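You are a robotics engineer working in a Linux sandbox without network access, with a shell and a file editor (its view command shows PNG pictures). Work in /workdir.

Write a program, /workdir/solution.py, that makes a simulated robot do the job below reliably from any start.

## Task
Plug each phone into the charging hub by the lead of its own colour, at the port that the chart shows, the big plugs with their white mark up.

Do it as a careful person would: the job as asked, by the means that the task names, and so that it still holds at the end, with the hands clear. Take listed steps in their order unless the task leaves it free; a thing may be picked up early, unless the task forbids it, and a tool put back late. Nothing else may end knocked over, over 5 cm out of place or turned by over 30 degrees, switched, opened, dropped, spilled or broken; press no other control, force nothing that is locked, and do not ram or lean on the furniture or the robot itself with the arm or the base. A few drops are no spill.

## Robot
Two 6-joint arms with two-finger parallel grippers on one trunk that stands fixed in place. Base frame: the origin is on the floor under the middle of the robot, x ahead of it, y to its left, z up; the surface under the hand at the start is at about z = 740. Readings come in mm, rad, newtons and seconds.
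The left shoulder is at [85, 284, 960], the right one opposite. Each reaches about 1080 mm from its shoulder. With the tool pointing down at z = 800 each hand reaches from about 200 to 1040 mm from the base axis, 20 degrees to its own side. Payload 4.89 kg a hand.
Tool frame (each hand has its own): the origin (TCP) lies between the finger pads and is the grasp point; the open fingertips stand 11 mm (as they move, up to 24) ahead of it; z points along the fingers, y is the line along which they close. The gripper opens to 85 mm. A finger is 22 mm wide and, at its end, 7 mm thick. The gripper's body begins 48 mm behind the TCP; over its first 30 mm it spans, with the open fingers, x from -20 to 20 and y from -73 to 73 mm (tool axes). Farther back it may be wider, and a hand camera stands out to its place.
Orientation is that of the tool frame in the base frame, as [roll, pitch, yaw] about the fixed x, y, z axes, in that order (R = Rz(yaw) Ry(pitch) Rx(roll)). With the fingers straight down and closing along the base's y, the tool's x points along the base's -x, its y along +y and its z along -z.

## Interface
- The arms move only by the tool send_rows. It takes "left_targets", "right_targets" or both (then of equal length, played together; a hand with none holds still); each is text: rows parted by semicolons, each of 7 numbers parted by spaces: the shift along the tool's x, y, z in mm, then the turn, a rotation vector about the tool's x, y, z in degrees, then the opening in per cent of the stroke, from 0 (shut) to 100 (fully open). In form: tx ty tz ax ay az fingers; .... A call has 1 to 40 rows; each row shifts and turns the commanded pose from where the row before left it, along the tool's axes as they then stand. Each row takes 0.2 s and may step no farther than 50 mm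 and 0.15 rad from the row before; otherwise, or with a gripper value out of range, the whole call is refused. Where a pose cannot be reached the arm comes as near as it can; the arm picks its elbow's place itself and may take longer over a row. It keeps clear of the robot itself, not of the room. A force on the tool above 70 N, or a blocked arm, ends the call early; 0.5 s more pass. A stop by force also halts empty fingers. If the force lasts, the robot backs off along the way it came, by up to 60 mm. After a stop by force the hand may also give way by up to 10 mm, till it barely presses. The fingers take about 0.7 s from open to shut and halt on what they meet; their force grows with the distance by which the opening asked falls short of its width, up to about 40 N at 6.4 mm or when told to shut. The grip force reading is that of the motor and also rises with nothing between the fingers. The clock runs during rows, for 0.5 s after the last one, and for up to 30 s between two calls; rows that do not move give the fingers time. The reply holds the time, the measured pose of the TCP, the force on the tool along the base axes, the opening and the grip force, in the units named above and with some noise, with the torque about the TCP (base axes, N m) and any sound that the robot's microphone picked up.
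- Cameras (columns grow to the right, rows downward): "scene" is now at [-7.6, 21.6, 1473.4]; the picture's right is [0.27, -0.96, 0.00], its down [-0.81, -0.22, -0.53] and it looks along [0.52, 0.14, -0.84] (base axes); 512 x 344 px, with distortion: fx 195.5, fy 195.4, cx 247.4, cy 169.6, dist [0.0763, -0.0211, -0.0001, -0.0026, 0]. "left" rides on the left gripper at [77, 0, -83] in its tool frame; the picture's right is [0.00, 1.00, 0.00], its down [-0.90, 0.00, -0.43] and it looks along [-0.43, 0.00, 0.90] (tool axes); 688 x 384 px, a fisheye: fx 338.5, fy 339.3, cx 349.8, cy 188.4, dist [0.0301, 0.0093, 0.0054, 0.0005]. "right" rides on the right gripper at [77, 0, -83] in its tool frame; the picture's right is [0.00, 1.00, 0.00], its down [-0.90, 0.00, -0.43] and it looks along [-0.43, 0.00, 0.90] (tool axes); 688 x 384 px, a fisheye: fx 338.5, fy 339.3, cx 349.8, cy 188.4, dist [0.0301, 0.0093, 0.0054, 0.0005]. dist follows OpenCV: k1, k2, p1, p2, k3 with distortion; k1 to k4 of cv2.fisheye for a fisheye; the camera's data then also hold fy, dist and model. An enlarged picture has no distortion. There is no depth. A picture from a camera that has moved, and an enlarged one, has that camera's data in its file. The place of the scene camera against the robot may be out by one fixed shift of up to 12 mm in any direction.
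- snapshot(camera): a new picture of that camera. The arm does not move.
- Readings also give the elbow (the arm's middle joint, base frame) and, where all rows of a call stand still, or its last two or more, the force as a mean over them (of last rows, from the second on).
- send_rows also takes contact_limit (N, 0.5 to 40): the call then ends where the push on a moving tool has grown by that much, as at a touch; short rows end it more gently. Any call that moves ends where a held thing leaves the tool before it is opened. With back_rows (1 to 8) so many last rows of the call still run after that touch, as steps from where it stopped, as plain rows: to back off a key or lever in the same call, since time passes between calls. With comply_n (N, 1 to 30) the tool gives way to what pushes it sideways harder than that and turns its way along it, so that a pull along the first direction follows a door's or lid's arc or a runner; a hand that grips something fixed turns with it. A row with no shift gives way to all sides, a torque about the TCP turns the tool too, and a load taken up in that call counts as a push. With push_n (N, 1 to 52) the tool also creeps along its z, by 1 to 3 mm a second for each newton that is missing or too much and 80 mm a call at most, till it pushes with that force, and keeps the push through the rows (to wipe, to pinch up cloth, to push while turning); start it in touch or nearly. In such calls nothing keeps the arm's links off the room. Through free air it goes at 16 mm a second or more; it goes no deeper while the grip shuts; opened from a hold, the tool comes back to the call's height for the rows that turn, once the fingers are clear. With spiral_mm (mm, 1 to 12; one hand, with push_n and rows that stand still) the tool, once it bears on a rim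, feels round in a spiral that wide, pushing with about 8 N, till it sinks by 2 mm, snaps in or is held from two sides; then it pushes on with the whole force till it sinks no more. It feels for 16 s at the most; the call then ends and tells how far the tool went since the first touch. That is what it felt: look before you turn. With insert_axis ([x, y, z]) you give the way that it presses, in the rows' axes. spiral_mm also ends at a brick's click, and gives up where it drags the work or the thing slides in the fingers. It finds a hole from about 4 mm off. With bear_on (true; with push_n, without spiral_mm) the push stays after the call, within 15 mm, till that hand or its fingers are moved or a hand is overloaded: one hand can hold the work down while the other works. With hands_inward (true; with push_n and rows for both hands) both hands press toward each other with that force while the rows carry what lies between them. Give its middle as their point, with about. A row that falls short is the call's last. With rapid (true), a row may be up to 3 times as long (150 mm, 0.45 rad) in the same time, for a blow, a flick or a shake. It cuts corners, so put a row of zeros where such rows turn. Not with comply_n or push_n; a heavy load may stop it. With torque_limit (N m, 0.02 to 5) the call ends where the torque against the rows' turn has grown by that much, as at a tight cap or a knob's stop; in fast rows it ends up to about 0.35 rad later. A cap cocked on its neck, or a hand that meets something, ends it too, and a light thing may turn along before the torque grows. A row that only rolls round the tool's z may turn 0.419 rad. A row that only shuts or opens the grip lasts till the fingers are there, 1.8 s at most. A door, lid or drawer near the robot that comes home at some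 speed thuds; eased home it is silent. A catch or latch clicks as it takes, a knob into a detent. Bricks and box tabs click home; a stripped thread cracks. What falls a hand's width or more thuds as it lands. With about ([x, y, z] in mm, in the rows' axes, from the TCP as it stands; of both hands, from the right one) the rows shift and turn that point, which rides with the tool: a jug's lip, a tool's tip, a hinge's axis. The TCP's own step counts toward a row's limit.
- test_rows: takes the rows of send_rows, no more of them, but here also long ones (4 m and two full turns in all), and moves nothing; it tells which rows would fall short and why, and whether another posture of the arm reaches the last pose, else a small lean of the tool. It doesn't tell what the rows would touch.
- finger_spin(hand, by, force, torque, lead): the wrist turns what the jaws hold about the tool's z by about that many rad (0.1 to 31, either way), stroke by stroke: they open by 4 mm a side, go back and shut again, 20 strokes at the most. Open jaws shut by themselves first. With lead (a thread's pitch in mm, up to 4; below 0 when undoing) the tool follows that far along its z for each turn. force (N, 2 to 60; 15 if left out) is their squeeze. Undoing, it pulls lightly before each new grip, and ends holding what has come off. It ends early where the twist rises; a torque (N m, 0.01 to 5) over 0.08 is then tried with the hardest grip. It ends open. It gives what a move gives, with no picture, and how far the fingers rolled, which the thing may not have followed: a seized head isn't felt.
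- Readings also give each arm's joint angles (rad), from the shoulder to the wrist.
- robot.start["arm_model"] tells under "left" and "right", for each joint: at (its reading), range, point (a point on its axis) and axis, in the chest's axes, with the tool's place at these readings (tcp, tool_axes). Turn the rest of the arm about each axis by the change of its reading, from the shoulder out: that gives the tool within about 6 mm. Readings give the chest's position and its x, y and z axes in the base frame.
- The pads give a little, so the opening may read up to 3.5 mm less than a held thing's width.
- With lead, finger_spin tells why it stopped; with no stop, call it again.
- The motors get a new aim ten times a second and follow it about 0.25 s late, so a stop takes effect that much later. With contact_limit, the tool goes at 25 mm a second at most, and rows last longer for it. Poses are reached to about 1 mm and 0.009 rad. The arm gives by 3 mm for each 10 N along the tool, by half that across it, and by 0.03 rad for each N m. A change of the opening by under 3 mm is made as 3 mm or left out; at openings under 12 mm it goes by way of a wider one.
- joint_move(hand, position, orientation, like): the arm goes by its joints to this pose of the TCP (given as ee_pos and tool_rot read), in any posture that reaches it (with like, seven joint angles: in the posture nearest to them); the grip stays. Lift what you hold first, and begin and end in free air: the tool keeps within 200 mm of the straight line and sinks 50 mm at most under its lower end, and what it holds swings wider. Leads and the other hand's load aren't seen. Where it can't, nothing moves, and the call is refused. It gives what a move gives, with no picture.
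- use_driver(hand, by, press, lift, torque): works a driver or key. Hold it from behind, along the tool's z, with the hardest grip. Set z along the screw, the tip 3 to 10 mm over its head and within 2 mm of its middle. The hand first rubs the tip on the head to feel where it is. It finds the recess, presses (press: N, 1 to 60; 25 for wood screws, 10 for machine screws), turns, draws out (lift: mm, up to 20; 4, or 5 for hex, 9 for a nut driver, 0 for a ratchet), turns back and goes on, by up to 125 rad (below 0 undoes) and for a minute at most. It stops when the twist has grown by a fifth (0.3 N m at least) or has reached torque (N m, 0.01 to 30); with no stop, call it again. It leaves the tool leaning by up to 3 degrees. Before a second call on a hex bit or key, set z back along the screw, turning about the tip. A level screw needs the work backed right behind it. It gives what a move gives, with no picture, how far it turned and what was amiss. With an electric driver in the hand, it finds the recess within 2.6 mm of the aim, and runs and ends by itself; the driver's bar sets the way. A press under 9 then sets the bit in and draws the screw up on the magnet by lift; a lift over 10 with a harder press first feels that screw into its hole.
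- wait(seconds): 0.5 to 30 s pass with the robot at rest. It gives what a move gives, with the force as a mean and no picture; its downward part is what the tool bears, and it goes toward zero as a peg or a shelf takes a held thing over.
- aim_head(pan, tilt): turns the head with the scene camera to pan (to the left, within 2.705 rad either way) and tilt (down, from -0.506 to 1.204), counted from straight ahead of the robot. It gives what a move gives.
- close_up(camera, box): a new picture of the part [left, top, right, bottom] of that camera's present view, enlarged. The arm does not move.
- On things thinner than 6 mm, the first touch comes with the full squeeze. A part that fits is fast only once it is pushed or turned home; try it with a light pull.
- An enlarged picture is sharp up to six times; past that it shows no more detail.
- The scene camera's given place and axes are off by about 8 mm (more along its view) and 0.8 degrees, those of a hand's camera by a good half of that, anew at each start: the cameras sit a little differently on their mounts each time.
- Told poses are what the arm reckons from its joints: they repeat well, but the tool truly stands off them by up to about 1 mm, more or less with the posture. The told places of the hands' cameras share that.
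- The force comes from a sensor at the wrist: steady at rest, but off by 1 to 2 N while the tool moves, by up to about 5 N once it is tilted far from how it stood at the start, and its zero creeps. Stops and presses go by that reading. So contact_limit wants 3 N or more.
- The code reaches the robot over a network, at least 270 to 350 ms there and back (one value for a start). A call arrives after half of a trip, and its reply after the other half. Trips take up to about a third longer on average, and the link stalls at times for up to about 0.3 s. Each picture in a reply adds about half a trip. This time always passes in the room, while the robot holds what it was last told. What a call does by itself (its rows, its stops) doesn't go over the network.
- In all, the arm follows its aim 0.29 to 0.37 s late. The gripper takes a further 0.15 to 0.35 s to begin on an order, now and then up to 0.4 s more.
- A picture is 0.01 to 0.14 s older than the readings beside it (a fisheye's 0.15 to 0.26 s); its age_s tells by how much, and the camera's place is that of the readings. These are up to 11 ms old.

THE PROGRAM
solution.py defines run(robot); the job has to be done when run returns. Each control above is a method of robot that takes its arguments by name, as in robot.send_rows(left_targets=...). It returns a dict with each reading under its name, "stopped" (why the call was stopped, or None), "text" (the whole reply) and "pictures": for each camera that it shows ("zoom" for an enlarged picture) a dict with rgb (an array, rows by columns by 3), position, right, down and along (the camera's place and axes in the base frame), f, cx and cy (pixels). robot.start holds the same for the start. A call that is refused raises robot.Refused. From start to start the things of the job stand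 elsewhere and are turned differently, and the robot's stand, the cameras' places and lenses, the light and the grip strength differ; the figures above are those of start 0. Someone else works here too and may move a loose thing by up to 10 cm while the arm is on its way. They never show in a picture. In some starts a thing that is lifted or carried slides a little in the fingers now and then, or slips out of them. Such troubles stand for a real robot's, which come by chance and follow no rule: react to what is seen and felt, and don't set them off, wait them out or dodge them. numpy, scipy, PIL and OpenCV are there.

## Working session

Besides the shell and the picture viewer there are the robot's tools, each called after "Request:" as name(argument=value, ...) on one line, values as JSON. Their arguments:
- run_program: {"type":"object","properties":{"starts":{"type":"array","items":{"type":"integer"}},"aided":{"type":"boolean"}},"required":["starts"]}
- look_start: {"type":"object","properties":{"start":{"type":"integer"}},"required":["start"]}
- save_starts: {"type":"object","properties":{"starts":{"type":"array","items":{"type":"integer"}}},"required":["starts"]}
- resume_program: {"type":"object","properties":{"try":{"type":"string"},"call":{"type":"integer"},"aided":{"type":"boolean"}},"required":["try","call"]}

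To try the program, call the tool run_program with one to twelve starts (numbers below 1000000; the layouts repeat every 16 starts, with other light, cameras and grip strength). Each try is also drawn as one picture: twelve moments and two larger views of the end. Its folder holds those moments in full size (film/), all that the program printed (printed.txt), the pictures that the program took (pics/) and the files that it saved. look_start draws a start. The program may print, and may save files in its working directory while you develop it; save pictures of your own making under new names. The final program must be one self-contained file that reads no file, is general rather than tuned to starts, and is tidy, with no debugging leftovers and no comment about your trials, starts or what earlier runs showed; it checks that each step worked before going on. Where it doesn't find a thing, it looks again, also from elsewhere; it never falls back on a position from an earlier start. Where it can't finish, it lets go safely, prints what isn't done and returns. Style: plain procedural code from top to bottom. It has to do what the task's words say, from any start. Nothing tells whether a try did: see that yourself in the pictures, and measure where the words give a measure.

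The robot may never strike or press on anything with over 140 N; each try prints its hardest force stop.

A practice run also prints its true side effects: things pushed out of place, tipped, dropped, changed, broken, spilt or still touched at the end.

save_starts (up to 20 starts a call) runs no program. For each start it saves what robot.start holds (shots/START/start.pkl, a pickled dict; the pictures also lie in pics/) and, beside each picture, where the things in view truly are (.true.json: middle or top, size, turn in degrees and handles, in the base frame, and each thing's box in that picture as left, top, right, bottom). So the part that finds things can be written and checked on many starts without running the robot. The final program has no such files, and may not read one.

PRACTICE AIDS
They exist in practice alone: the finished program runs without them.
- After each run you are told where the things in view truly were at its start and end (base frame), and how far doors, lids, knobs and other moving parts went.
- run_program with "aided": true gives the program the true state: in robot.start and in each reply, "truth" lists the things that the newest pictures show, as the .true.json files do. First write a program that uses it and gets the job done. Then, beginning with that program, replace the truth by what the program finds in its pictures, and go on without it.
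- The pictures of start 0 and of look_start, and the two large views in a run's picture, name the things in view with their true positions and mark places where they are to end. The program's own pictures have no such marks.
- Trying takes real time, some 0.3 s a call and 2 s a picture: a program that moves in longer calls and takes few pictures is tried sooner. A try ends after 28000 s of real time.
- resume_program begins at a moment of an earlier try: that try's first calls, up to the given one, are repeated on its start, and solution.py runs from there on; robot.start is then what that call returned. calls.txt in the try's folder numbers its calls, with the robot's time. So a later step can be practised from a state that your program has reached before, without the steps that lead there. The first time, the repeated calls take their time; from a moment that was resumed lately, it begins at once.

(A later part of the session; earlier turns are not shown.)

```bash
cd /workdir && cat src/e_setup.py src/f_find.py
```

```text
# ---------------------------------------------------------------- getting to know the table

def head_view(job, pan, tilt, box):
    """An enlarged view from the head; the box is in focal lengths from the picture's middle."""
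    keep_reply(job, job["robot"].aim_head(pan=pan, tilt=tilt))
    lens = job["robot"].start["pictures"]["scene"]
    return enlarge(job, "scene", np.array(box) * lens["f"] + [lens["cx"], lens["cy"]] * 2)


def digits_plane(row):
    return nudged(row, [DIGITS_BEHIND, 0, HUB_HEIGHT, 0, 0, 0])


def row_under(digits):
    return nudged(digits, [-DIGITS_BEHIND, 0, -HUB_HEIGHT, 0, 0, 0])


def find_hub(job):
    """Rough pose of the row frame, from the head."""
    for pan, tilt in ((0, 0.9), (0.3, 0.85), (-0.3, 0.85), (0, 0.7), (0, 1.1)):
        view = head_view(job, pan, tilt, [-0.62, -0.5, 0.62, 0.35])
        digits = find_digits(view, digits_plane(job["row"]), (220, 400), range(-24, 25, 4))
        if digits is not None:
            job["row"] = row_under(digits)
            return
    raise Stuck("the hub was not found")


def calibrate(job, hand):
    """Find how the hand's camera sits on its mount, and the row frame. Gives the shapes of the hub's numbers."""
    views, sightings, feet, glyphs = [], [], [], None
    for yaw, pitch, distance in CALIBRATION_VIEWS:
        plane = digits_plane(job["row"])
        put_camera(job, hand, plane[0] + plane[1] @ axes_of(yaw, pitch + 12) @ UP * distance, yaw, pitch)
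        view = look(job, hand, plane[0], 135)
        plane = find_digits(view, plane, (40, 45), range(-6, 7, 2))
        digits = plane and hub_digits(view, plane)
        if not digits:
            continue
        if not views:
            job["row"], glyphs = row_under(plane), [glyph for _, _, glyph in digits]
        views.append(view)
        sightings.append(np.array([middle for middle, _, _ in digits]))
        feet.append(np.array([foot for _, foot, _ in digits]))
        if len(views) >= 6:
            mount, middles, misfit = fit_mount(views, sightings)
            if misfit < 0.3:
                job["mount"][hand] = mount
                corrected = [dict(view, pose=nudged(view["told"], mount)) for view in views]
                ends = [crossing(corrected, [ray_point(old, new, points[i]) for old, new, points in zip(views, corrected, feet)])[0]
                        for i in (0, 4)]
                left = ends[0] - ends[1]
                job["row"] = row_under((middles.mean(axis=0), axes_of(np.degrees(np.arctan2(-left[0], left[1])))))
                return glyphs
    raise Stuck(f"the {hand} camera could not be calibrated on the hub")


def ray_point(old, new, point):
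    """Where a point that was found in a view lies once that view's pose is corrected."""
    return from_frame(new["pose"], to_frame(old["pose"], point))


def find_ports(job, glyphs):
    """Read the chart and note which socket of the hub each big plug belongs in."""
    head = job["robot"].start["pictures"]["scene"]["position"]
    for behind, height, half in ((200, 150, 0.33), (200, 170, 0.25), (250, 150, 0.42), (150, 120, 0.3), (300, 200, 0.5)):
        ray = from_frame(job["row"], [behind, 0, height]) - head
        pan, tilt = np.arctan2(ray[1], ray[0]), np.arctan2(-ray[2], np.hypot(ray[0], ray[1]))
        ports = read_chart(head_view(job, float(pan), float(tilt), np.array([-1, -0.68, 1, 0.68]) * half), glyphs)
        if ports:
            print("Chart:", ", ".join(f"{colour} {port + 1}" for colour, port in ports.items()))
            for colour, port in ports.items():
                job["sockets"][colour, "big"] = nudged(job["row"], [0, (2 - port) * PORT_PITCH, SOCKET_HEIGHT, 0, 0, 0])
            return
    raise Stuck("the chart could not be read")


def find_phones(job):
    """Note the socket of each colour's phone."""
    for hand, left, height in (("right", -230, 330), ("left", 190, 330), ("left", 0, 400), ("left", 330, 380), ("right", -330, 380)):
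        put_camera(job, hand, from_frame(job["row"], [-20, left, height]))
        view = look(job, hand, from_frame(job["row"], [60, left, PHONE_TOP]), 190)
        for colour in COLOURS:
            socket = job["sockets"].get((colour, "small")) or find_phone(view, colour, job["row"])
            if socket is not None:
                job["sockets"][colour, "small"] = socket
        if all((colour, "small") in job["sockets"] for colour in COLOURS):
            return


def measure_socket(job, hand, plug):
    """Exact pose of a plug's socket as this hand sees it, or None."""
    if (hand, plug) in job["measured"]:
        return job["measured"][hand, plug]
    socket = job["sockets"][plug]
    views, rims = [], []
    for offset in ([-125, 40, 150], [-125, -40, 150], [-140, 0, 130], [-110, 65, 160], [-110, -65, 160]):
        put_camera(job, hand, from_frame(socket, offset), pitch=12)
        view = look(job, hand, socket[0], 28)
        rim = find_rim(view, socket, plug[1], 9)
        for other, other_rim in zip(views, rims):
            point, miss = crossing([view, other], [rim, other_rim]) if rim is not None else (None, np.inf)
            if miss < 0.5 and np.linalg.norm(point - socket[0]) < 8:
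                job["measured"][hand, plug] = point, socket[1]
                return point, socket[1]
        if rim is not None:
            views.append(view)
            rims.append(rim)
    return None

# ---------------------------------------------------------------- finding the loose plugs

def seated_pose(socket, kind):
    return nudged(socket, [-PLUGS[kind]["half"][0], 0, 0, 0, 0, 0])


def short_of_home(socket, kind, pose):
    """How far a plug that stands in the socket has still to go; None if it is not in the socket."""
    offset, axes = chained(inverse(seated_pose(socket, kind)), pose)
    inside = -offset[0] < PLUGS[kind]["tongue"] and np.linalg.norm(offset[1:]) < 3 and axes.trace() > 2.9
    return -offset[0] if inside else None


def loose_kinds(job, colour):
    return [kind for kind in PLUGS if (colour, kind) not in job["seated"]]


def mate_of(plug):
    return plug[0], MATE[plug[1]]


def survey(job, hand):
    """Map the leads on the mat from above, and note where the loose plugs lie."""
    row = job["row"]
    plane, grid = nudged(row, [-175, -30, 4.5, 0, 0, 0]), grid_of(190, 470, 1.0)
    labels, free, white = (np.zeros(grid.shape[:2], np.uint8) for _ in range(3))
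    fixed = [from_frame(row, box_corners([1, -420, 0], [150, 420, PHONE_TOP + 2]))]
    fixed += [from_frame(seated_pose(job["sockets"][plug], plug[1]), box_corners([-18, -11, -6], [14, 11, 6]))
              for plug in job["seated"]]
    aside = SURVEY_SHIFTS[job["searches"] % len(SURVEY_SHIFTS)]
    put_camera(job, hand, from_frame(row, [-170, 30 * SIDE[hand] - 20, 450]) + aside, pitch=-15)
    for left in (290, -290, 0):
        view = look(job, hand, from_frame(plane, [0, left, 0]), 215)
        for piece in fixed:
            cv2.fillConvexPoly(view["labels"], cv2.convexHull(np.int32(project(view, piece))), 0)
        pale = np.uint8(view["rgb"].min(axis=2) > 0.7 * view["rgb"].max(axis=2))
        for whole, image in ((labels, view["labels"]), (free, view["mat"]), (white, pale)):
            part, covered = flattened(view, image, plane, grid)
            whole[covered] = part[covered]
    job["map"] = plane, grid, labels, cv2.morphologyEx(free, cv2.MORPH_CLOSE, np.ones((3, 3)))
    known, job["loose"] = job["loose"], {}
    for colour in COLOURS:
        kinds = loose_kinds(job, colour)
        spots = spot_plugs(labels, colour, plane, grid, len(kinds) + 2) if kinds else []
        spots.sort(key=lambda spot: 0.2 * sum(np.linalg.norm(spot[1][0] - miss) < 15 for miss in job["missed"]) - spot[0])
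        poses = [pose for _, pose in spots[:len(kinds)]]
        likeness = np.zeros((len(poses), len(kinds)))
        for (i, pose), (j, kind) in product(enumerate(poses), enumerate(kinds)):
            x, y, _ = np.moveaxis(abs(to_frame(pose, from_frame(plane, grid))), -1, 0)
            marked = white[(x < 7) & (y < 6)].sum() > 15
            stayed = (colour, kind) in known and np.linalg.norm((known[colour, kind][0] - pose[0])[:2]) < 15
            likeness[i, j] = 2 * (marked == (kind == "big")) + 3 * stayed
        for i, j in zip(*linear_sum_assignment(-likeness)):
            job["loose"][colour, kinds[j]] = poses[i]
    for plug in job["pushed"] - {*job["seated"], *job["loose"]}:
        job["loose"][plug] = seated_pose(job["sockets"][plug], plug[1])


def inspect(job, hand, colour, near):
    """Look closely at the plug near a pose. Gives its kind, its pose and a wider view from above, or None."""
    across = near[1][:, 1] * (1 if near[1][:, 1] @ [-1, 0.3 * SIDE[hand], 0] > 0 else -1)
    put_camera(job, hand, near[0] + 200 * UP, pitch=-14)
    above, around = look(job, hand, near[0], 50), look(job, hand, from_frame(near, [-45, 0, 0]), 115)
    for aside in (100 * across, -80 * across, -90 * near[1][:, 0]):
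        put_camera(job, hand, near[0] + 190 * UP + aside, pitch=-14 - max(aside[0], 0) / 8)
        found = measure_plug([above, look(job, hand, near[0], 50)], colour, loose_kinds(job, colour), near[0])
        if found:
            return *found, around
    job["missed"].append(near[0])
    return None


def is_seated(job, hand, plug):
    """Whether the plug is seen to sit all the way in its socket."""
    home = seated_pose(job["measured"].get((hand, plug), job["sockets"][plug]), plug[1])
    for aside in (0, 45, -45):
        put_camera(job, hand, from_frame(home, [-12, aside, 175]), pitch=-10)
        view = look(job, hand, from_frame(home, [-6, 0, 0]), 36)
        face = from_frame(home, box_corners([PLUGS[plug[1]]["half"][0] - 0.5, -40, -10], [60, 40, 10]))
        outline = outline_near(view, plug[0], home[0], [face])
        if len(outline) > 40:
            pose, explained = fit_plug([view], [outline], plug[1], home, [3, 2, 1, 2, 2, 3])
            if explained > 30:
                return -to_frame(home, pose[0])[0] < SEATED_GAP and (plug[1] == "small" or mark_shows(view, pose))
    return False


# ---------------------------------------------------------------- where to take hold and where to lay down

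def hits_row(job, hold, opening):
    """Whether the links above the fingers would meet the hub, a phone or a seated plug."""
    if to_frame(job["row"], from_frame(level(hold), grid_of(12, opening / 2 + 26, 2.0)))[..., 0].max() > -2:
        return True
    fingers = from_frame(level(hold), grid_of(12, opening / 2 + 16, 2.0))
    return any((abs(to_frame(job["sockets"][plug], fingers)[..., :2]) < [34, 9]).all(axis=-1).any() for plug in job["seated"])


def body_holds(kind, pose):
    """Ways to take a plug by its body: by its sides, or by its faces where it stands on edge."""
    yaw, pitch, roll = angles_of(pose[1])
    on_edge = ON_EDGE < abs(roll) < 180 - ON_EDGE
    turn = 90 * np.sign(roll) if on_edge else 180 * round(roll / 180)
    lean = np.clip(roll - turn, -12, 12) * (abs(roll - turn) > 5)
    axes = axes_of(yaw, np.clip(pitch, -25, 25), lean)
    span = 2 * abs(to_frame((pose[0], axes), from_frame(pose, plug_pieces(kind)[0]))).max(axis=0)
    ready = turn == 0 and abs(pitch) < 30
    return [{"pose": (from_frame(pose, [along, 0, 0]), axes), "opening": span[1] + play, "depth": span[2] / 2 + 2.5,
             "width": 2 * PLUGS[kind]["half"][2 if on_edge else 1], "turn": turn, "back": -along, "ready": ready and -9 < along < 0}
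            for alongs in ((-GRIP_BACK[kind], -4.5, -6.5, -8.5), (2, -12, 7, -16, 12, 16))
            for play in (7, 4.5) for along in alongs]


def cord_holds(job, strand):
    return [{"pose": place, "opening": 14.0, "depth": to_frame(job["row"], place[0])[2] + 3, "width": None, "turn": 0,
             "back": 25 + 4 * i, "ready": False} for i, (place, shows) in enumerate(strand[:-4]) if shows]


def choose_hold(job, part, pose, view):
    """The best way to take a lead at or behind a pose, with no other cord under or between the fingers; or None."""
    colour, kind = part
    itself = np.zeros_like(view["labels"])
    for piece in plug_pieces(kind)[:2] if kind in PLUGS else ():
        cv2.fillConvexPoly(itself, cv2.convexHull(np.int32(project(view, from_frame(pose, piece)))), 1)
    itself = cv2.dilate(itself, np.ones((2 * int(1.5 / pixel_size(view, pose[0])) + 1,) * 2)) & (view["labels"] == LABEL[colour])
    grid = grid_of(100, 100, 0.5) - [55, 0, 0]
    labels, _ = flattened(view, np.where(itself, 0, view["labels"]).astype(np.uint8), level(pose), grid)
    points, own = from_frame(level(pose), grid[labels > 0]), labels[labels > 0] == LABEL[colour]
    strand = follow_cord(points[own], 0.25, pose, 130)
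    on_strand = cdist(points, [from_frame(level(pose), [-21, 0, 0])] + [place[0] for place, _ in strand]).min(axis=1) < 5
    others = points[~(own & on_strand)]
    ahead, aside, _ = to_frame(level(pose), others).T
    holds = (body_holds(kind, pose) if kind in PLUGS else []) + cord_holds(job, strand)
    for hold in holds:
        x, y, _ = to_frame(level(hold["pose"]), others).T
        covered = (abs(x) < FINGER_WIDTH / 2 + 1) & (abs(y) < hold["opening"] / 2 + FINGER_THICKNESS + 0.5)
        hold["clutter"] = (max(covered.sum() / 4 - 6, 0) + 0.05 * max(hold["back"] - 60, 0)
                           + 12 * sum(np.linalg.norm(hold["pose"][0] - spot) < 5 for spot in job["refused"])
                           + 1000 * (hits_row(job, hold["pose"], hold["opening"]) or not in_reach(hold["pose"][0])))
        over = (x > 0) & (ahead < 26) & (abs(aside) < 11)
        hold["back_out"] = min(34 - ahead[over].min(), 50) if over.sum() > 20 else 0.0
    return min((hold for hold in holds if hold["clutter"] < MOST_CLUTTER), key=lambda hold: hold["clutter"], default=None)


def clear_room(job, colour):
    """For each point of the map, how far it lies from the mat's edge and from all leads but the one of this colour."""
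    _, _, labels, free = job["map"]
    own = cv2.dilate(np.uint8(labels == LABEL[colour]), np.ones((9, 9))) & np.isin(labels, (0, LABEL[colour]))
    return cv2.distanceTransform(np.pad(free | own, 1), cv2.DIST_L2, 5)[1:-1, 1:-1]


def room_at(job, room, pose, half):
    """The least room along a line through a pose."""
    plane, grid = job["map"][:2]
    pixels = grid[0, 0, :2] - to_frame(plane, from_frame(pose, np.outer([-1, -0.5, 0, 0.5, 1], [half, 0, 0])))[:, :2]
    return map_coordinates(room, pixels.T, order=1).min()


def clear_cord(job, colour):
    """A pose from which a clear stretch of a lead's cord runs backward, or None."""
    plane, grid, labels, _ = job["map"]
    room, own = clear_room(job, colour), labels == LABEL[colour]
    points, best = from_frame(plane, grid[own]), (-np.inf, None)
    shunned = job["missed"] + job["refused"] + [pose[0] for pose in job["loose"].values()]
    for point, clearance in zip(points[::10], room[own][::10]):
        near = points[np.linalg.norm(points - point, axis=1) < 16]
        _, spread, directions = np.linalg.svd(near - near.mean(axis=0), full_matrices=False)
        score = min(clearance, 30) - 20 * sum(np.linalg.norm(point - spot) < 45 for spot in shunned)
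        if len(near) > 60 and spread[0] > 4 * spread[1] and in_reach(point) and score > best[0]:
            x, y, _ = directions[0] * np.sign(directions[0][0])
            best = score, nudged((near.mean(axis=0), axes_of(np.degrees(np.arctan2(y, x)))), [30, 0, 0, 0, 0, 0])
    return best[1]


def bearing(job, start, end):
    x, y, _ = (end - start) @ job["row"][1]
    return np.degrees(np.arctan2(y, x))


def cord_root(socket):
    """The point on the mat where the cord of a seated plug begins to bend."""
    return from_frame(socket, [-60, 0, -SOCKET_HEIGHT])


def free_place(job, hand, plug, root):
    """A clear place on the mat for a held plug whose cord comes from a root, on the side where the plug is now; or None."""
    start = job["aim"][hand][0]
    side = np.sign(bearing(job, root, start))
    room, places = clear_room(job, plug[0]), []
    for x, y in product(range(-250, -89, 10), range(-440, 381, 10)):
        point = from_frame(job["row"], [x, y, PLUGS[plug[1]]["half"][2]])
        heading, distance = bearing(job, root, point), np.linalg.norm(point - root)
        if side * heading > 0 and 150 < distance < 300 and strain(hand, point) < 1 and in_reach(point, job["sockets"][plug][0]):
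            pose = point, job["row"][1] @ axes_of(np.clip(heading - side * 45, -100, 100))
            places.append((12 * max(30 - room_at(job, room, pose, 16), 0) + 0.3 * np.linalg.norm(point - start), pose))
    return min(places, key=lambda place: place[0], default=(0, None))[1]


def choose_way(job, hand, part, turn, to_socket):
    """How to lay out a lead that hangs from this part, with the hand turned off the direction of laying.

    Gives the pose on the mat over which the laying begins, and the place for the held end if it goes to no socket.
    A cord curls to the right from its big plug, so the hanging plug lands a little to one side.
    """
    colour, kind = part
    row, room, curl = job["row"], clear_room(job, colour), 1 if kind == "big" else -1
    big, small = (job["sockets"][colour, name] for name in PLUGS)
    root = cord_root(big)
    ways = []
    for yaw in (-120, -100, -80, -60, 60, 80, 100, 120):
        far_axes, axes, held_axes = (row[1] @ axes_of(yaw + more) for more in (180 + 15 * curl, 0, turn))
        for x, y in product(range(-264, -89, 12), range(-420, 361, 12)):
            way = from_frame(row, [x, y, 4]), axes
            far = from_frame(way, [-42, -22 * curl, 0]), far_axes
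            end = from_frame(way, [280 - 0.7 * abs(turn), 0, 0]), held_axes
            cost = 4000 * max(strain(hand, way[0] + HANG_HEIGHT * UP) - 1, 0) + 20 * max(abs(wrapped(yaw + turn)) - WRIST_RANGE, 0)
            if to_socket:
                bend = (yaw - bearing(job, far[0], root)) * np.sign(yaw)
                cost += 6 * max(abs(np.linalg.norm(far[0] - root) - 265) - 40, 0) + 4 * max(abs(bend - 28) - 18, 0)
                cost += 60 * (yaw * to_frame(big, small[0])[1] > 0) + 2 * (yaw < 0) * max(x + 170, 0)
                next_up, socket = far, small
            else:
                depths = to_frame(row, [far[0], end[0], from_frame(way, [120, 90 * curl, 0])])[:, 0]
                cost += 5 * np.maximum(abs(depths + 175) - [90, 90, 125], 0).sum() + 4000 * max(strain(hand, end[0]) - 1, 0)
                cost += 4 * max(20 - room_at(job, room, far if kind == "big" else end, 0), 0)
                cost += 10 * max(abs(to_frame(row, [far[0], end[0]])[:, 1] + 35).max() - 375, 0)
                next_up, socket = end if kind == "big" else far, big
            if cost < 600:
                cost += 400 * (not in_reach(next_up[0] - [15, 0, 0], socket[0])) + 10 * max(36 - room_at(job, room, next_up, 24), 0)
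                cost += 3 * max(-250 - to_frame(row, next_up[0])[0], 0) + 20 * max(abs(angles_of(next_up[1])[0]) - WRIST_RANGE, 0)
            ways.append((cost + 2000 * (cost >= 600), way, end))
    return min(ways, key=lambda way: way[0])[1:]
```

```bash
cd /workdir && cat src/g_work.py src/h_plan.py src/z_dev.py
```

```text
# ---------------------------------------------------------------- gripping and plugging in

def rise(job, hand):
    move(job, hand, [nudged(job["aim"][hand], [0, 0, -24, 0, 0, 0])], step=8, rest=0)
    move(job, hand, [raised(job["aim"][hand], job["row"][0][2] + TRAVEL_HEIGHT + TIP_AHEAD)], step=20, rest=0)


def let_go(job, hand):
    """Take the load off the arm, open the fingers a little and rise."""
    move(job, hand, [tool_pose(job["readings"], hand)], step=4, rest=1)
    move(job, hand, [], max(job["readings"][hand + "_width"] + 7, 14), rest=5)
    rise(job, hand)


def grip(job, hand, part, pose, hold):
    """Take the lead as the hold says. Gives the pose of the part in the tool frame, or None."""
    place = hold["pose"]
    if not travel(job, hand, tool_at(place, -34), hold["opening"]):
        return None
    view = look(job, hand, pose[0] if hold["width"] else place[0], 34)
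    if hold["width"]:
        seen = measure_held(view, *part, tool_pose(job["readings"], hand), hold["opening"], pose)
        if seen is None or np.linalg.norm(seen[0] - pose[0]) > 4:
            return None
        place, pose = (place[0] + seen[0] - pose[0], place[1]), (seen[0], pose[1])
    elif (flattened(view, view["labels"], place, grid_of(8, 5, 0.5))[0] == LABEL[part[0]]).mean() < 0.15:
        job["refused"].append(place[0])
        return None
    if not move(job, hand, [tool_at(place, hold["depth"] - 13)], step=12, rest=0, contact_limit=4):
        move(job, hand, [tool_at(place, hold["depth"])], step=2.5, rest=0, contact_limit=3.5)
    move(job, hand, [nudged(job["aim"][hand], [0, 0, -0.6, 0, 0, 0])], rest=1)
    depth = TIP_AHEAD - to_frame(place, tool_pose(job["readings"], hand)[0])[2]
    if depth < (1.0 if hold["ready"] else -1.5):
        job["refused"].append(place[0])
        rise(job, hand)
        return None
    move(job, hand, [], 0, rest=7)
    width = job["readings"][hand + "_width"]
    if not (abs(width - hold["width"]) < 1.6 if hold["width"] else 1.5 < width < 8):
        job["refused"].append(place[0])
        let_go(job, hand)
        return None
    job["width"] = width
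    held = chained(inverse(tool_pose(job["readings"], hand)), pose)
    if not hold["width"]:
        return held
    return held[0] * [1, 0, 1], FINGERS_DOWN @ axes_of(0, angles_of(pose[1])[1] - angles_of(place[1])[1], hold["turn"])


def still_held(job, hand):
    return abs(job["readings"][hand + "_width"] - job["width"]) < 2


def hang(job, hand):
    """Lift the held lead till it hangs free of the others. Tells whether it does."""
    start = job["aim"][hand]
    axes = level((start[0], start[1] @ FINGERS_DOWN))[1] @ FINGERS_DOWN
    for x, aside in ((-130, 0), (-210, 0), (-130, 90), (-130, -90)):
        wish = np.clip(to_frame(job["row"], start[0])[1] + aside, -360, 280)
        tops = [from_frame(job["row"], [x, wish + SIDE[hand] * nearer, HANG_HEIGHT]) for nearer in range(0, 400, 20)]
        top = min(tops, key=lambda point: max(strain(hand, point), 1))
        here = job["aim"][hand]
        stop = move(job, hand, [raised(here, start[0][2] + 50), (top, axes)], step=20, contact_limit=LIFT_FORCE)
        if not stop or not still_held(job, hand):
            return still_held(job, hand)
        move(job, hand, [raised((job["aim"][hand][0] - 50 * UP, job["aim"][hand][1]), start[0][2] + 50)], step=10)
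    return False


def pay_out(job, hand, way, turn, length):
    """Set the hanging plug on the mat and tip it over by moving along the way. Tells whether the lead is still held."""
    yaw = wrapped(angles_of(way[1])[0] + turn)
    glide(job, hand, from_frame(way, [-10, 0, HANG_HEIGHT - 4]), yaw)
    goals = [(from_frame(way, [along, 0, length - along]), axes_of(yaw) @ FINGERS_DOWN) for along in (-10, 140)]
    return still_held(job, hand) and not move(job, hand, goals, step=12, rest=0) and still_held(job, hand)


def carry(job, hand, goal):
    """Carry what is held over the leads till the tool is at the goal. Gives the reason if it was stopped."""
    height = job["row"][0][2] + CARRY_HEIGHT + TIP_AHEAD
    return move(job, hand, [raised(job["aim"][hand], height), raised(goal, height), goal], step=20, contact_limit=8)


def lay_down(job, hand, held, place):
    """Lay the held part on a place, turned as far toward lying flat as the tool can lean, and let go."""
    roll = angles_of(FINGERS_DOWN @ held[1])[2]
    lean = -np.clip(roll, -55, 55) * (abs(roll) > 25)
    axes = place[1] @ axes_of(roll=lean) @ axes_of(-angles_of(FINGERS_DOWN @ held[1])[0]) @ FINGERS_DOWN
    goal = place[0] - axes @ held[0], axes
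    if carry(job, hand, (goal[0] + (9 + 0.5 * abs(lean)) * UP, axes)):
        here = job["aim"][hand]
        goal = np.array([*here[0][:2], goal[0][2]]), here[1]
    move(job, hand, [goal], step=4, rest=0, contact_limit=3.5)
    move(job, hand, [(job["aim"][hand][0] + (0.5 + 0.08 * abs(lean)) * UP, job["aim"][hand][1])], rest=1)
    let_go(job, hand)


def held_pose(job, hand, plug, held):
    """The held plug's pose in the tool frame as the camera shows it now; None if it cannot be plugged in so."""
    tool = tool_pose(job["readings"], hand)
    expected = chained(tool, held)
    view = look(job, hand, from_frame(expected, [-3, 0, 0]), 30)
    pose = measure_held(view, *plug, tool, job["readings"][hand + "_width"], expected)
    if pose is None or plug[1] == "big" and not mark_shows(view, pose):
        return None
    point, axes = chained(inverse(tool), pose)
    pitch = angles_of(FINGERS_DOWN @ axes)[1]
    if PLUGS[plug[1]]["half"][0] - point[0] < FINGER_WIDTH / 2 + 1 or abs(pitch) > 15:
        return None
    return point, FINGERS_DOWN @ axes_of(pitch=pitch)


def tool_for(plug, held, socket, depth, aside=(0, 0)):
    """The tool's pose with the held plug's tip this deep in the socket."""
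    tip = PLUGS[plug[1]]["half"][0] + PLUGS[plug[1]]["tongue"]
    return chained(nudged(socket, [depth - tip, *aside, 0, 0, 0]), inverse(held))


def line_up(job, hand, plug, held, socket, aside):
    """Bring the held plug's tip just before its socket. Gives the aim that makes up for the arm's error."""
    before = tool_for(plug, held, socket, -3, aside)
    move(job, hand, [before], step=6)
    aside = aside + 0.7 * ((before[0] - tool_pose(job["readings"], hand)[0]) @ socket[1])[1:]
    move(job, hand, [tool_for(plug, held, socket, -2, aside)], rest=0)
    return aside


def push_home(job, hand, plug, held, socket, aside=(0, 0)):
    """Push the held plug into its socket, gently at first. Tells whether it went home."""
    tongue = PLUGS[plug[1]]["tongue"]
    job["heard"].discard("snap")
    job["pushed"].add(plug)
    for force, least in ((14, 0.8), (26, 2.5), (38, tongue - 1)):
        move(job, hand, [tool_for(plug, held, socket, tongue + 3 + 0.35 * force, aside)], step=1.2, rest=1, contact_limit=force)
        depth = (tool_pose(job["readings"], hand)[0] - tool_for(plug, held, socket, 0)[0]) @ socket[1][:, 0]
        if "snap" in job["heard"]:
            return True
        if depth < least:
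            move(job, hand, [tool_for(plug, held, socket, -14, aside)], step=3)
            return False
    return True


def plug_in(job, hand, plug, held, socket):
    """Carry the held plug to its socket and push it home. Tells whether it went home."""
    if carry(job, hand, tool_for(plug, held, socket, -14)):
        return False
    for aside in AIMS:
        held = still_held(job, hand) and held_pose(job, hand, plug, held)
        if not held:
            return False
        if push_home(job, hand, plug, held, socket, line_up(job, hand, plug, held, socket, np.array(aside))):
            return True
    return False


def find_part(job, hand, part, near):
    """Look closely at a plug or a stretch of cord. Gives its pose and a wide view of it, or None."""
    colour, kind = part
    if kind == "cord":
        job["missed"].append(near[0])
        put_camera(job, hand, from_frame(near, [-45, 0, 200]), pitch=-14)
        return near, look(job, hand, from_frame(near, [-45, 0, 0]), 115)
    found = inspect(job, hand, colour, near)
    if found and found[0] != kind:
        job["loose"][part] = job["loose"].get(mate_of(part), job["sockets"][part])
        job["loose"][mate_of(part)] = found[1]
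        job["faults"][part] -= 0.7
        return None
    return found and found[1:]


def take(job, hand, part, near, undo):
    """Look closely at a part of a lead, grip it and draw it free. Gives the hold and the part's pose in the tool frame, or None."""
    colour, kind = part
    found = find_part(job, hand, part, near)
    if not found:
        return None
    pose, view = found
    short = short_of_home(job["measured"].get((hand, part), job["sockets"][part]), kind, pose) if kind in PLUGS else None
    if short is not None and short < SEATED_GAP and not undo:
        job["seated"][part] = hand
        return None
    if kind == "big":
        job["rolls"][colour] = angles_of(pose[1])[2]
    hold = choose_hold(job, part, pose, view)
    if hold is None or kind == "big" and abs(job["rolls"][colour]) > (135 if mate_of(part) in job["seated"] else ON_EDGE):
        job["faults"][part] += 1
        return None
    job["unchecked"] = set(job["seated"])
    held = grip(job, hand, part, pose, hold)
    if held is None:
        return None
    distance, force = (hold["back_out"], LIFT_FORCE) if short is None else (26, 40)
    move(job, hand, [nudged(job["aim"][hand], [distance, 0, 0, 0, 0, 0])], step=4, rest=0, contact_limit=force)
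    return hold, held


def lay_out(job, hand, part, hold, to_socket):
    """Lift the held lead free of the others and land its far end, with the white mark up.

    Gives the way that it was laid and the place for the held end, or None.
    """
    colour, kind = part
    upside_down = kind != "big" and abs(wrapped(job["rolls"][colour] + hold["turn"])) > 100
    turn = wrapped(180 * upside_down - hold["turn"])
    way, end = choose_way(job, hand, part, turn, to_socket)
    job["rolls"][colour] = 0
    if not hang(job, hand) or not pay_out(job, hand, way, turn, HANGING_LENGTH - max(hold["back"] - 25, 0)):
        return None
    for name in (*PLUGS, "cord"):
        job["faults"][colour, name] = 0
    return way, end


def handle(job, part, near):
    """Take a lead by a plug or by its cord, and bring it a step nearer to being plugged in. Gives the hand that did it.

    What cannot be plugged in as it is held is laid on a clear place. A seated plug is pulled out to begin its lead anew.
    """
    undo = job["seated"].pop(part, None)
    kinds = loose_kinds(job, part[0])
    due = part[1] == kinds[0]
    hand = best_hand(job, near, job["sockets"][part] if due else near)
    socket = measure_socket(job, hand, part) if due else None
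    hold, held = take(job, hand, part, near, undo) or (None, None)
    if hold is None:
        if undo:
            job["seated"][part] = undo
        return hand
    to_socket, place = socket is not None and hold["ready"], None
    if len(kinds) == 1:
        anchor = cord_root(job["sockets"][mate_of(part)])
    elif laid := lay_out(job, hand, part, hold, to_socket):
        anchor, place = laid[0][0], None if to_socket else laid[1]
    else:
        to_socket, place = False, level(near)
    if to_socket and plug_in(job, hand, part, held, socket):
        let_go(job, hand)
        if is_seated(job, hand, part):
            job["seated"][part] = hand
    elif still_held(job, hand):
        lay_down(job, hand, held, place or free_place(job, hand, part, anchor) or level(near))
    else:
        let_go(job, hand)
    return hand

# ---------------------------------------------------------------- the order of work

def finished_cord(job, colour):
    """Roughly where a lead's cord will lie once both of its plugs are in."""
    big, small = (to_frame(job["row"], job["sockets"][colour, kind][0])[1] for kind in PLUGS)
    share = np.linspace(0, 1, 60)
    depth = 35 + 0.85 * np.sqrt(max(CORD_LENGTH ** 2 - (big - small) ** 2, 0)) / 2 * np.sin(np.pi * share)
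    left = big + (small - big) * (share - 0.5 * np.sin(2 * np.pi * share) / (2 * np.pi))
    return from_frame(job["row"], np.c_[-depth, left, 0 * share])


def hindrance(job, first, second):
    """How hard it makes it to get at the big plugs if one lead is done before another."""
    plane, grid, labels, _ = job["map"]
    cost = 0.0
    for colour, cord, reach in ((first, from_frame(plane, grid[labels == LABEL[second]]), 21), (second, finished_cord(job, first), 32)):
        if (colour, "big") in job["loose"]:
            gaps = np.linalg.norm((cord - job["loose"][colour, "big"][0])[:, :2], axis=1)
            cost += 1 / (1 + (gaps.min(initial=1000) / reach) ** 6)
    return cost


def next_lead(job):
    """The colour to work on, or None. A lead that is begun is finished first, unless it has long given trouble."""
    plane, grid, labels, _ = job["map"]
    colours = [colour for colour in COLOURS if (colour, "small") in job["sockets"] and loose_kinds(job, colour)
               and job["tries"][colour] < MOST_TRIES and (labels == LABEL[colour]).sum() > 100]
    costs = {pair: hindrance(job, *pair) for pair in permutations(colours, 2)}
    urgency = {colour: 10 * (len(loose_kinds(job, colour)) == 1) - 15 * (job["tries"][colour] // 8) for colour in colours}
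    order = min(permutations(colours), key=lambda order: sum(costs[pair] for pair in combinations(order, 2))
                + sum(place * urgency[colour] for place, colour in enumerate(order)))
    return order[0] if order else None


def next_part(job, colour):
    """Where to take a lead and where that is, or None: by the plug that is to go in next, unless that keeps failing."""
    kinds, options = loose_kinds(job, colour), []
    for kind in PLUGS:
        plug = colour, kind
        if plug in job["seated"]:
            options.append((3.5, plug, seated_pose(job["sockets"][plug], kind)))
        elif plug in job["loose"]:
            options.append((0 if kind == kinds[0] else 1.5, plug, job["loose"][plug]))
    cord = clear_cord(job, colour) if len(kinds) == 2 else None
    if cord:
        options.append((3.2, (colour, "cord"), cord))
    return min(options, key=lambda option: option[0] + job["faults"][option[1]])[1:] if options else None


def check_seated(job):
    """Look again at the seated plugs that the work since may have pulled at."""
    job["heard"].discard("pop")
    for plug in sorted(job["unchecked"], key=lambda plug: (job["seated"][plug] != job["working"], job["sockets"][plug][0][1])):
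        if not is_seated(job, job["seated"][plug], plug):
            del job["seated"][plug]
    job["unchecked"] = set()


def plug_all(job):
    hand = "right"
    while True:
        if "pop" in job["heard"] or len(job["seated"]) == len(job["sockets"]):
            check_seated(job)
        if len(job["seated"]) == len(job["sockets"]):
            return
        for _ in SURVEY_SHIFTS:
            survey(job, hand)
            colour = next_lead(job)
            if colour and all((colour, kind) in job["loose"] for kind in loose_kinds(job, colour)):
                break
            job["searches"] += 1
        if colour is None:
            check_seated(job)
            return
        job["tries"][colour] += 1
        step = next_part(job, colour)
        if step:
            job["faults"][step[0]] += 1
            hand = handle(job, *step)


def run(robot):
    job = new_job(robot)
    try:
        for hand in HANDS:
            park(job, hand)
        find_hub(job)
        for hand in HANDS:
            glyphs = calibrate(job, hand)
        find_phones(job)
        park(job, job["working"])
        find_ports(job, glyphs)
        plug_all(job)
    except (Stuck, robot.Refused) as reason:
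        print("Stopped:", reason)
        if job["working"]:
            let_go(job, job["working"])
    if job["working"]:
        park(job, job["working"])
    missing = [f"{kind} {colour}" for colour in COLOURS for kind in PLUGS if (colour, kind) not in job["seated"]]
    print("Not plugged in: " + ", ".join(missing) if missing else "All ten plugs are in.")

# ================= development tail
import time as _time, pickle as _pickle, traceback as _tb
np.set_printoptions(precision=1, suppress=True, linewidth=200)
_LOG = open("dev.txt", "w")
_J = {}
def _p(*a):
    t = _J["job"]["readings"]["time"] if "job" in _J else 0
    print("%6.1f" % t, *a, file=_LOG, flush=True)
def _fmt(x):
    if isinstance(x, tuple) and len(x) == 2 and isinstance(x[1], np.ndarray) and x[1].shape == (3, 3):
        ax = x[1] if x[1][2, 2] > -0.3 or x[1][1, 1] < 0 else FINGERS_DOWN @ x[1]
        p = x[0] if abs(x[0][2]) < 100 or "job" not in _J else to_frame(_J["job"]["row"], x[0])
        return "<%s %s>" % (p, np.array(angles_of(ax)))
    if isinstance(x, dict):
        return "{..}" if "rgb" in x or "robot" in x else "{" + ", ".join("%s:%s" % (_fmt(k), _fmt(v)) for k, v in x.items()) + "}"
    if isinstance(x, (tuple, list)):
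        return "(" + " ".join(_fmt(i) for i in x) + ")"
    if isinstance(x, float):
        return "%.2f" % x
    if isinstance(x, np.ndarray) and x.size > 12:
        return "[..]"
    return str(x)
def _wrap(name, pre=False):
    if name not in globals():
        return
    f = globals()[name]
    def g(*a, **k):
        if pre:
            _p(">>", name, _fmt(a[1:]))
        r = f(*a, **k)
        _p("  ", name, _fmt([x for x in a if isinstance(x, str) or isinstance(x, tuple) and isinstance(x[0], str)]), "->", _fmt(r))
        return r
    globals()[name] = g
for _n in ("measure_socket", "inspect", "grip", "carry", "held_pose", "push_home", "choose_hold", "is_seated", "plug_in", "hang", "pay_out", "choose_way"):
    _wrap(_n)
for _n in ("lay_down", "handle"):
    _wrap(_n, True)
_move = move
def move(job, hand, goals, opening=None, **k):
    r = _move(job, hand, goals, opening, **k)
    R = job["readings"]
    if k.get("contact_limit", 0) > 9 or r or opening == 0 or k.get("step", 40) == 6:
        t = tool_pose(R, hand)
        _p("       mv", hand[0], to_frame(job["row"], t[0]), "err", (t[0] - goals[-1][0]) if goals else "", "F", np.array(R[hand + "_ft_force"]), "w", R[hand + "_width"], k.get("contact_limit"), (r or "").replace("the force on the tool changed by as much as was asked; the commanded pose now lies on the row's line, as far along as the tool got", "limit")[:90], [l for l in R["text"].splitlines() if l.startswith("heard")] or "")
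    elif "heard" in R["text"]:
        _p("       heard", [l for l in R["text"].splitlines() if l.startswith("heard")])
    return r
_new_job = new_job
def new_job(robot):
    _J["job"] = _new_job(robot)
    _J["n"] = 0; _J["views"] = []
    return _J["job"]
_enlarge = enlarge
def enlarge(job, camera, box):
    v = _enlarge(job, camera, box)
    _J["views"].append({"cam": camera, "told": v["told"], "pose": v["pose"], "f": v["f"], "centre": v["centre"], "time": job["readings"]["time"],
                        "tool": None if camera == "scene" else tool_pose(job["readings"], camera), "width": job["readings"].get(camera + "_width")})
    _p("       pic", len(_J["views"]) - 1)
    return v
_calibrate = calibrate
def calibrate(job, hand):
    r = _calibrate(job, hand)
    _p("calibrated", hand, np.round(job["mount"][hand], 2).tolist(), job["row"][0], "%.2f" % angles_of(job["row"][1])[0])
    return r
_survey = survey
def survey(job, *a, **k):
    r = _survey(job, *a, **k)
    plane, grid, lab = job["map"][:3]
    im = np.array([[40, 40, 40], [0, 0, 255], [0, 140, 255], [0, 255, 255], [255, 80, 0], [255, 0, 160]], np.uint8)[lab]
    h, w = (np.array(lab.shape) - 1) // 2
    for plug, p in job["loose"].items():
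        px = [(int(w - a[1]), int(h - a[0])) for a in to_frame(plane, [p[0], p[0] + p[1][:, 0] * 25])]
        cv2.line(im, px[0], px[1], (255, 255, 255), 1); cv2.putText(im, plug[1][0].upper(), (px[0][0] + 10, px[0][1]), 0, .5, (255, 255, 255))
    for plug in job["seated"]:
        a = to_frame(plane, job["sockets"][plug][0])
        cv2.putText(im, plug[0][0].upper(), (int(w - a[1]) - 5, 14), 0, .5, (255, 255, 255))
    cv2.putText(im, "%d t=%.0f" % (_J["n"], job["readings"]["time"]), (5, im.shape[0] - 8), 0, .7, (255, 255, 255), 2)
    cv2.imwrite("map_%02d.png" % _J["n"], im)
    _p("survey", _J["n"], " ".join("%s.%s%s" % (k[0][:3], k[1][0], np.r_[to_frame(job["row"], p[0])[:2], angles_of(p[1])[0]].round().astype(int)) for k, p in job["loose"].items()))
    _pickle.dump({k: job[k] for k in ("row", "sockets", "map", "loose", "seated", "tries", "faults") if k != "map"} | {"map": (plane, None, *job["map"][2:])}, open("state_%02d.pkl" % _J["n"], "wb"))
    _J["n"] += 1
    return r
_choose_way = choose_way
def choose_way(job, hand, part, turn, to_socket):
    way, end = _choose_way(job, hand, part, turn, to_socket)
    curl = 1 if part[1] == "big" else -1
    _p("expect far", _fmt(nudged(way, [-42, -22 * curl, 0, 0, 0, 180 + 15 * curl])))
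    return way, end
_run = run
def run(robot):
    try:
        _run(robot)
    except Exception:
        _p(_tb.format_exc()); print(_tb.format_exc()[-600:])
    job = _J["job"]
    survey(job, "right")
    park(job, "right")
    _pickle.dump({"views": _J["views"], **{k: job[k] for k in ("row", "sockets", "mount", "measured", "camera")}}, open("dev.pkl", "wb"))
    print("time", job["readings"]["time"], "seated", len(job["seated"]), "tries", {k[:3]: v for k, v in job["tries"].items() if v > 2})
```

View /workdir/start0/pics/000_scene.png

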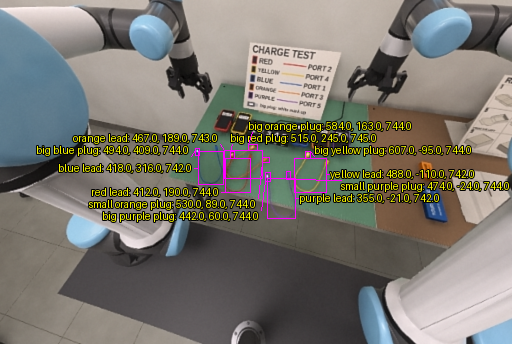

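```bash
cd /workdir && ls runs | tail -14 && cat steps.py && python3 steps.py 015_start5,015_start13 | cut -c1-230
```

```text
014_start12
014_start2
015_start0
015_start10
015_start12
015_start13
015_start14
015_start15
015_start2
015_start3
015_start5
015_start7
015_start8
015_start9
import sys,re
def num(s): return " ".join("%d"%round(float(x)) for x in re.findall(r"-?\d+\.?\d*",s))
for run in sys.argv[1].split(","):
    lo=float(sys.argv[2]) if len(sys.argv)>2 else 0; hi=float(sys.argv[3]) if len(sys.argv)>3 else 1e9
    print("==",run); cur=None; sv=0
    out=[]
    for l in open("runs/%s/dev.txt"%run):
        m=re.match(r"\s*([\d.]+) (.*)",l)
        if not m: out.append([0,l.rstrip()]); continue
        t=float(m[1]); s=m[2].strip()
        if s.startswith("survey"): sv=s.split()[1]
        elif s.startswith(">> handle"):
            m=re.search(r"\(\((\w+) (\w+)\) <\[(.*?)\] \[(.*?)\]",s); cur=[t,"%d m%s %s.%s [%s %s]"%(t,sv,m[1][:3],m[2][0],num(m[3]).rsplit(" ",1)[0],num(m[4]).split()[0])]; out.append(cur)
        elif cur is None: continue
        elif s.startswith("inspect"):
            m=re.search(r"\((\w)\w+ \w+\) -> (None|\((\w)\w+ <\[(.*?)\] \[(.*?)\])",s)
            cur[1]+=" %s:"%m[1].upper()+("NOTSEEN" if m[2]=="None" else "%s z%s %s"%(m[3],num(m[4]).split()[2],num(m[5])))
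        elif s.startswith("measure_socket") and s.endswith("None"): cur[1]+=" NOSOCKET"
        elif s.startswith("choose_hold"):
            m=re.search(r"turn:([-\d.]+), back:([-\d.]+), ready:(\w)\w+, clutter:([\d.]+), back_out:([\d.]+)",s)
            cur[1]+=" NOHOLD" if not m else " h(b%d%s%s%s%s)"%(float(m[2])," rdy"*(m[3]=="T")," t%d"%float(m[1])*(float(m[1])!=0)," c%d"%float(m[4])*(float(m[4])>0)," bo%d"%float(m[5])*(float(m[5])>0))
        elif s.startswith("grip") and s.endswith("None"): cur[1]+=" NOGRIP"
        elif s.startswith("expect"): m=re.search(r"<\[(.*?)\] \[(.*?)\]",s); cur[1]+=" far[%s %s]"%(num(m[1]).rsplit(" ",1)[0],num(m[2]).split()[0])
        elif s.startswith("hang") and s.endswith("False"): cur[1]+=" NOHANG"
        elif s.startswith("pay_out") and s.endswith("False"): cur[1]+=" NOPAY"
        elif s.startswith("held_pose") and s.endswith("None"): cur[1]+=" NOHELD"
        elif s.startswith("push_home"): cur[1]+=" push"+s.split()[-1][0]
        elif s.startswith("carry") and not s.endswith("None"): cur[1]+=" CARRYSTOP"
        elif s.startswith(">> lay_down"): m=re.findall(r"<\[(.*?)\] \[(.*?)\]",s)[-1]; cur[1]+=" lay[%s %s]"%(num(m[0]).rsplit(" ",1)[0],num(m[1]).split()[0])
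        elif s.startswith("is_seated"):
            m=re.search(r"\((\w+) (\w+)\)\) -> (\w+)",s); me=cur[1].split()[2]=="%s.%s"%(m[1][:3],m[2][0])
            if m[3]=="False": cur[1]+=" UNSEATED(%s.%s)"%(m[1][:3],m[2][0])
            elif me: cur[1]+=" IN"
        elif s.startswith("mv") and " 7.0 " in s and "limit" in s: cur[1]+=" LIFTSTOP"
        elif s.startswith("mv") and "stopped" in s and "limit" not in s: cur[1]+=" STOP(%s)"%s[s.index("stopped")+24:][:40]
        for w in ("pop","thud"):
            if "heard" in s and w in s and cur: cur[1]+=" "+w.upper()
    for t,s in out:
        if lo<=t<=hi or t==0: print(s)
== 015_start5
75 m0 ora.b [-74 13 -10] R:b z4 -8 0 0 h(b2 rdy) far[-242 -215 -105] pushT IN
168 m1 ora.s [-246 -238 -100] R:s z4 -96 0 1 h(b2 rdy) pushT IN
236 m2 blu.b [-104 270 0] L:b z3 4 0 0 h(b2 rdy) far[-91 -158 -65] pushT IN
338 m3 blu.s [-85 -176 -50] R:s z5 -52 -7 1 h(b2 rdy) pushT IN
401 m4 red.b [-109 143 10] L:b z3 5 0 0 h(b2 rdy) far[-230 273 95] pushT IN
501 m5 red.s [-213 297 100] R:s z7 102 -10 -19 h(b2 rdy) NOGRIP
530 m6 red.s [-208 297 100] R:s z7 102 -10 -19 h(b2 rdy) NOGRIP
547 m7 red.s [-208 297 100] R:s z7 102 -10 -19 h(b2 rdy) NOGRIP
564 m8 red.s [-208 297 100] R:s z8 102 -10 -19 h(b2 rdy) NOGRIP
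581 m9 red.b [-13 36 0] L:b z30 0 0 -1 h(b25) POP far[-94 83 75] lay[-236 -206 -120] CARRYSTOP
696 m10 yel.b [-110 -318 -10] R:b z4 -8 0 0 h(b2 rdy) far[-230 201 95] pushT IN
802 m11 yel.s [-218 219 100] R:s z7 95 -3 -53 h(b2 t-90) lay[-210 220 75]
855 m12 yel.s [-226 236 80] L:s z7 85 -7 -90 h(b2 t-90) NOGRIP
895 m13 yel.s [-232 237 90] L:s z6 85 -7 -90 h(b-2 t-90) NOGRIP
925 m14 yel.s [-231 238 90] L:s z6 85 -7 -90 h(b12 t-90) NOGRIP
956 m15 yel.b [-13 -36 0] NOSOCKET L:b z31 0 -1 0 h(b25) POP far[-94 -97 75] lay[-236 -386 -120] CARRYSTOP
1078 m16 yel.b [-239 -381 -150] L:b z5 -150 -6 0 h(b2 rdy) NOGRIP
1106 m17 yel.b [-239 -381 -150] L:b z5 -150 -6 0 h(b2 rdy) NOGRIP
1127 m18 red.b [-238 -204 -140] L:b z6 -135 -10 0 h(b2 rdy) far[-230 273 95] pushT IN
1222 m19 red.s [-201 300 100] L:s z6 99 -7 -8 h(b2 rdy) NOGRIP
1269 m23 pur.s [-156 -143 0] L:s z2 -3 0 -1 h(b-16) far[-151 74 65] STOP(and): the held thing left the tool; the ) NOHANG
1326 m27 pur.s [-155 -144 0] L:s z2 -4 0 -1 h(b-16) far[-151 74 65] LIFTSTOP LIFTSTOP POP LIFTSTOP LIFTSTOP NOHANG lay[-155 -144 0] UNSEATED(ora.s)
1447 m28 ora.s [-46 -144 20] R:s z31 23 11 1 h(b41 bo50) lay[-130 -200 -65] CARRYSTOP
1502 m29 ora.s [-95 -213 -50] R:s z4 -51 -6 -1 h(b2 rdy) pushT IN
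1555 m30 pur.b [-205 -68 50] R:b z4 48 0 0 h(b2 rdy) far[-242 -287 -105] pushT IN
1648 m31 pur.s [-247 -306 -100] R:s z4 -103 0 1 h(b2 rdy) pushT IN
1717 m32 red.s [-197 301 100] R:s z6 98 -8 -12 h(b2 rdy) NOGRIP
1733 m33 red.s [-197 302 100] R:s z7 98 -8 -11 h(b2 rdy) NOGRIP
1749 m34 red.s [-197 302 100] R:s z6 98 -8 -11 h(b2 rdy) NOGRIP
1765 m35 red.b [-13 36 0] NOSOCKET R:b z32 -1 -1 1 h(b2 rdy) POP far[-94 23 75] lay[-236 -266 -120]
1891 m36 yel.s [-81 -110 100] R:s z14 101 -14 11 h(b89 c1 bo50) far[-151 110 65] POP lay[-229 -204 -100] UNSEATED(ora.s)
2015 m37 ora.s [-83 -331 -70] R:s z8 -72 -24 -2 h(b-7) lay[-160 -280 -65]
2064 m38 ora.b [-13 0 0] R:b z31 4 2 0 h(b4 rdy) POP far[-68 -265 -45] pushT IN
2176 m39 ora.s [-66 -233 -100] R:s z7 -101 -2 31 h(b2 rdy) pushT IN
2237 m40 red.b [-234 -264 -130] R:b z5 -128 -4 0 h(b2 rdy) far[-194 225 95] pushT IN
2336 m41 red.s [-154 242 90] L:s z3 94 0 -1 h(b2 rdy) pushT IN
2398 m42 yel.b [-208 -205 -70] L:s z7 -72 0 54
2413 m43 yel.b [-165 84 80] L:b z11 81 -19 90 h(b2 t90)
2428 m44 yel.s [-209 -204 -70] L:s z7 -72 0 54 h(b2 t90) far[-104 277 45] lay[-252 64 -30]
2511 m45 yel.b [-206 267 40] L:b z5 47 -6 3 h(b2 rdy) far[-230 201 95] pushT IN
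2606 m46 yel.s [-202 226 120] L:s z4 120 -2 9 h(b2 rdy) pushT IN
== 015_start13
82 m0 ora.b [-60 -1 10] R:b z5 9 0 0 h(b2 rdy) far[-242 -131 -105] pushF pushT IN
194 m1 ora.s [-247 -152 -90] R:s z5 -92 0 2 h(b2 rdy) NOHELD lay[-180 -100 -95]
273 m2 ora.s [-165 -129 -60] R:s z5 -63 0 1 h(b2 rdy bo18) pushT IN
336 m3 pur.b [-35 -148 0] R:b z5 4 0 0 h(b2 rdy) far[-242 -203 -105] pushT IN
435 m4 pur.s [-247 -227 -100] R:s z4 -100 0 0 h(b2 rdy) pushT IN
508 m5 blu.b [-91 173 0] L:b z3 -4 0 0 h(b2 rdy) far[-242 -143 -105] pushT IN
612 m6 blu.s [-248 -164 -100] R:s z5 -102 0 0 h(b2 rdy) pushT IN
685 m7 red.b [-114 83 -20] L:b z3 -16 0 0 h(b2 rdy) far[-230 273 95] pushT IN
788 m8 red.s [-213 307 100] R:s z8 101 -10 -27 h(b2 rdy) NOGRIP
818 m9 red.s [-214 310 100] R:s z9 101 -10 -27 h(b2 rdy) NOGRIP
835 m10 red.s [-214 310 100] R:s z9 101 -10 -27 h(b2 rdy) NOGRIP
852 m11 red.s [-214 310 100] R:s z9 101 -10 -27 h(b2 rdy) NOGRIP
871 m12 red.b [-13 36 0] NOSOCKET R:b z32 0 0 0 h(b2 rdy) POP far[-94 95 75] lay[-236 -194 -120]
1002 m13 yel.b [-49 -283 -10] R:b z5 -13 0 0 h(b2 rdy) far[-230 201 95] pushT IN
1104 m14 yel.s [-210 227 100] R:s z8 100 -6 9 h(b2 rdy) NOGRIP
1147 m15 yel.s [-210 226 100] R:s z8 100 -7 -36 h(b8 t-90) NOGRIP
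1184 m16 yel.s [-211 226 100] R:s z9 100 -7 -35 h(b-7 t-90) NOGRIP
1221 m17 yel.s [-212 227 100] R:s z9 100 -7 -32 h(b16) lay[-210 210 76]
1269 m18 yel.b [-13 -36 0] R:b z33 0 -1 0 h(b2 rdy) POP far[-230 201 95] pushT IN
1392 m19 yel.s [-202 228 100] R:s z7 98 -5 5 h(b2 rdy) NOGRIP
1429 m20 yel.s [-202 228 100] R:s z8 98 -6 7 h(b8 rdy) NOGRIP
1466 m21 red.b [-235 -199 -120] R:b z6 -125 -6 0 h(b2 rdy) far[-242 189 95] pushT IN
1569 m22 red.s [-213 216 100] R:s z5 102 -3 0 NOHOLD
1584 m23 red.s [-213 215 100] R:s z5 102 -3 -1 NOHOLD
1598 m24 red.b [-13 36 0] L:b z30 0 -1 0 h(b2 rdy) POP far[-194 309 95] pushT IN
1723 m25 red.s [-171 329 90] L:s z5 92 -4 -35 h(b2 t-90) NOGRIP
1767 m26 red.s [-171 329 90] L:s z6 92 -4 -34 h(b8 t-90) NOGRIP
1805 m27 red.s [-171 329 90] L:s z6 92 -4 -33 h(b-7 t-90) NOGRIP
1843 m28 red.s [-170 329 90] L:s z6 92 -5 -33 h(b16 t-90) NOGRIP
1882 m29 red.b [-13 36 0] L:b z30 -1 0 0 h(b25) POP far[-94 -73 75] lay[-236 -362 -120] CARRYSTOP
1999 m30 yel.s [-203 224 100] L:s z5 97 -9 -7 h(b-2) NOGRIP
2027 m31 yel.s [-203 226 100] L:s z5 97 -9 -7 h(b-2) NOGRIP
2050 m32 yel.b [-13 -36 0] NOSOCKET L:b z31 0 -1 0 h(b25) POP far[-94 -1 75] lay[-236 -290 -120] CARRYSTOP
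2180 m33 yel.b [-297 -259 170] R:b z-37 -132 -64 6 h(b61 c0 bo50) NOGRIP
2210 m34 yel.b [-295 -263 -180] L:NOTSEEN
2246 m35 yel.s [-108 -5 60] L:s z7 59 -3 55 h(b2 t90) far[-233 -230 -115] LIFTSTOP LIFTSTOP LIFTSTOP LIFTSTOP NOHANG lay[-108 -5 60]
2337 m36 yel.b [-13 -36 0] L:NOTSEEN
2357 m37 yel.s [-112 -20 10] L:s z5 5 2 -30 h(b12 bo25) far[-151 74 65] LIFTSTOP LIFTSTOP LIFTSTOP LIFTSTOP NOHANG lay[-112 -20 10]
2447 m38 red.b [-236 -368 -130] L:b z10 -122 -23 19 h(b2 rdy) NOGRIP
```

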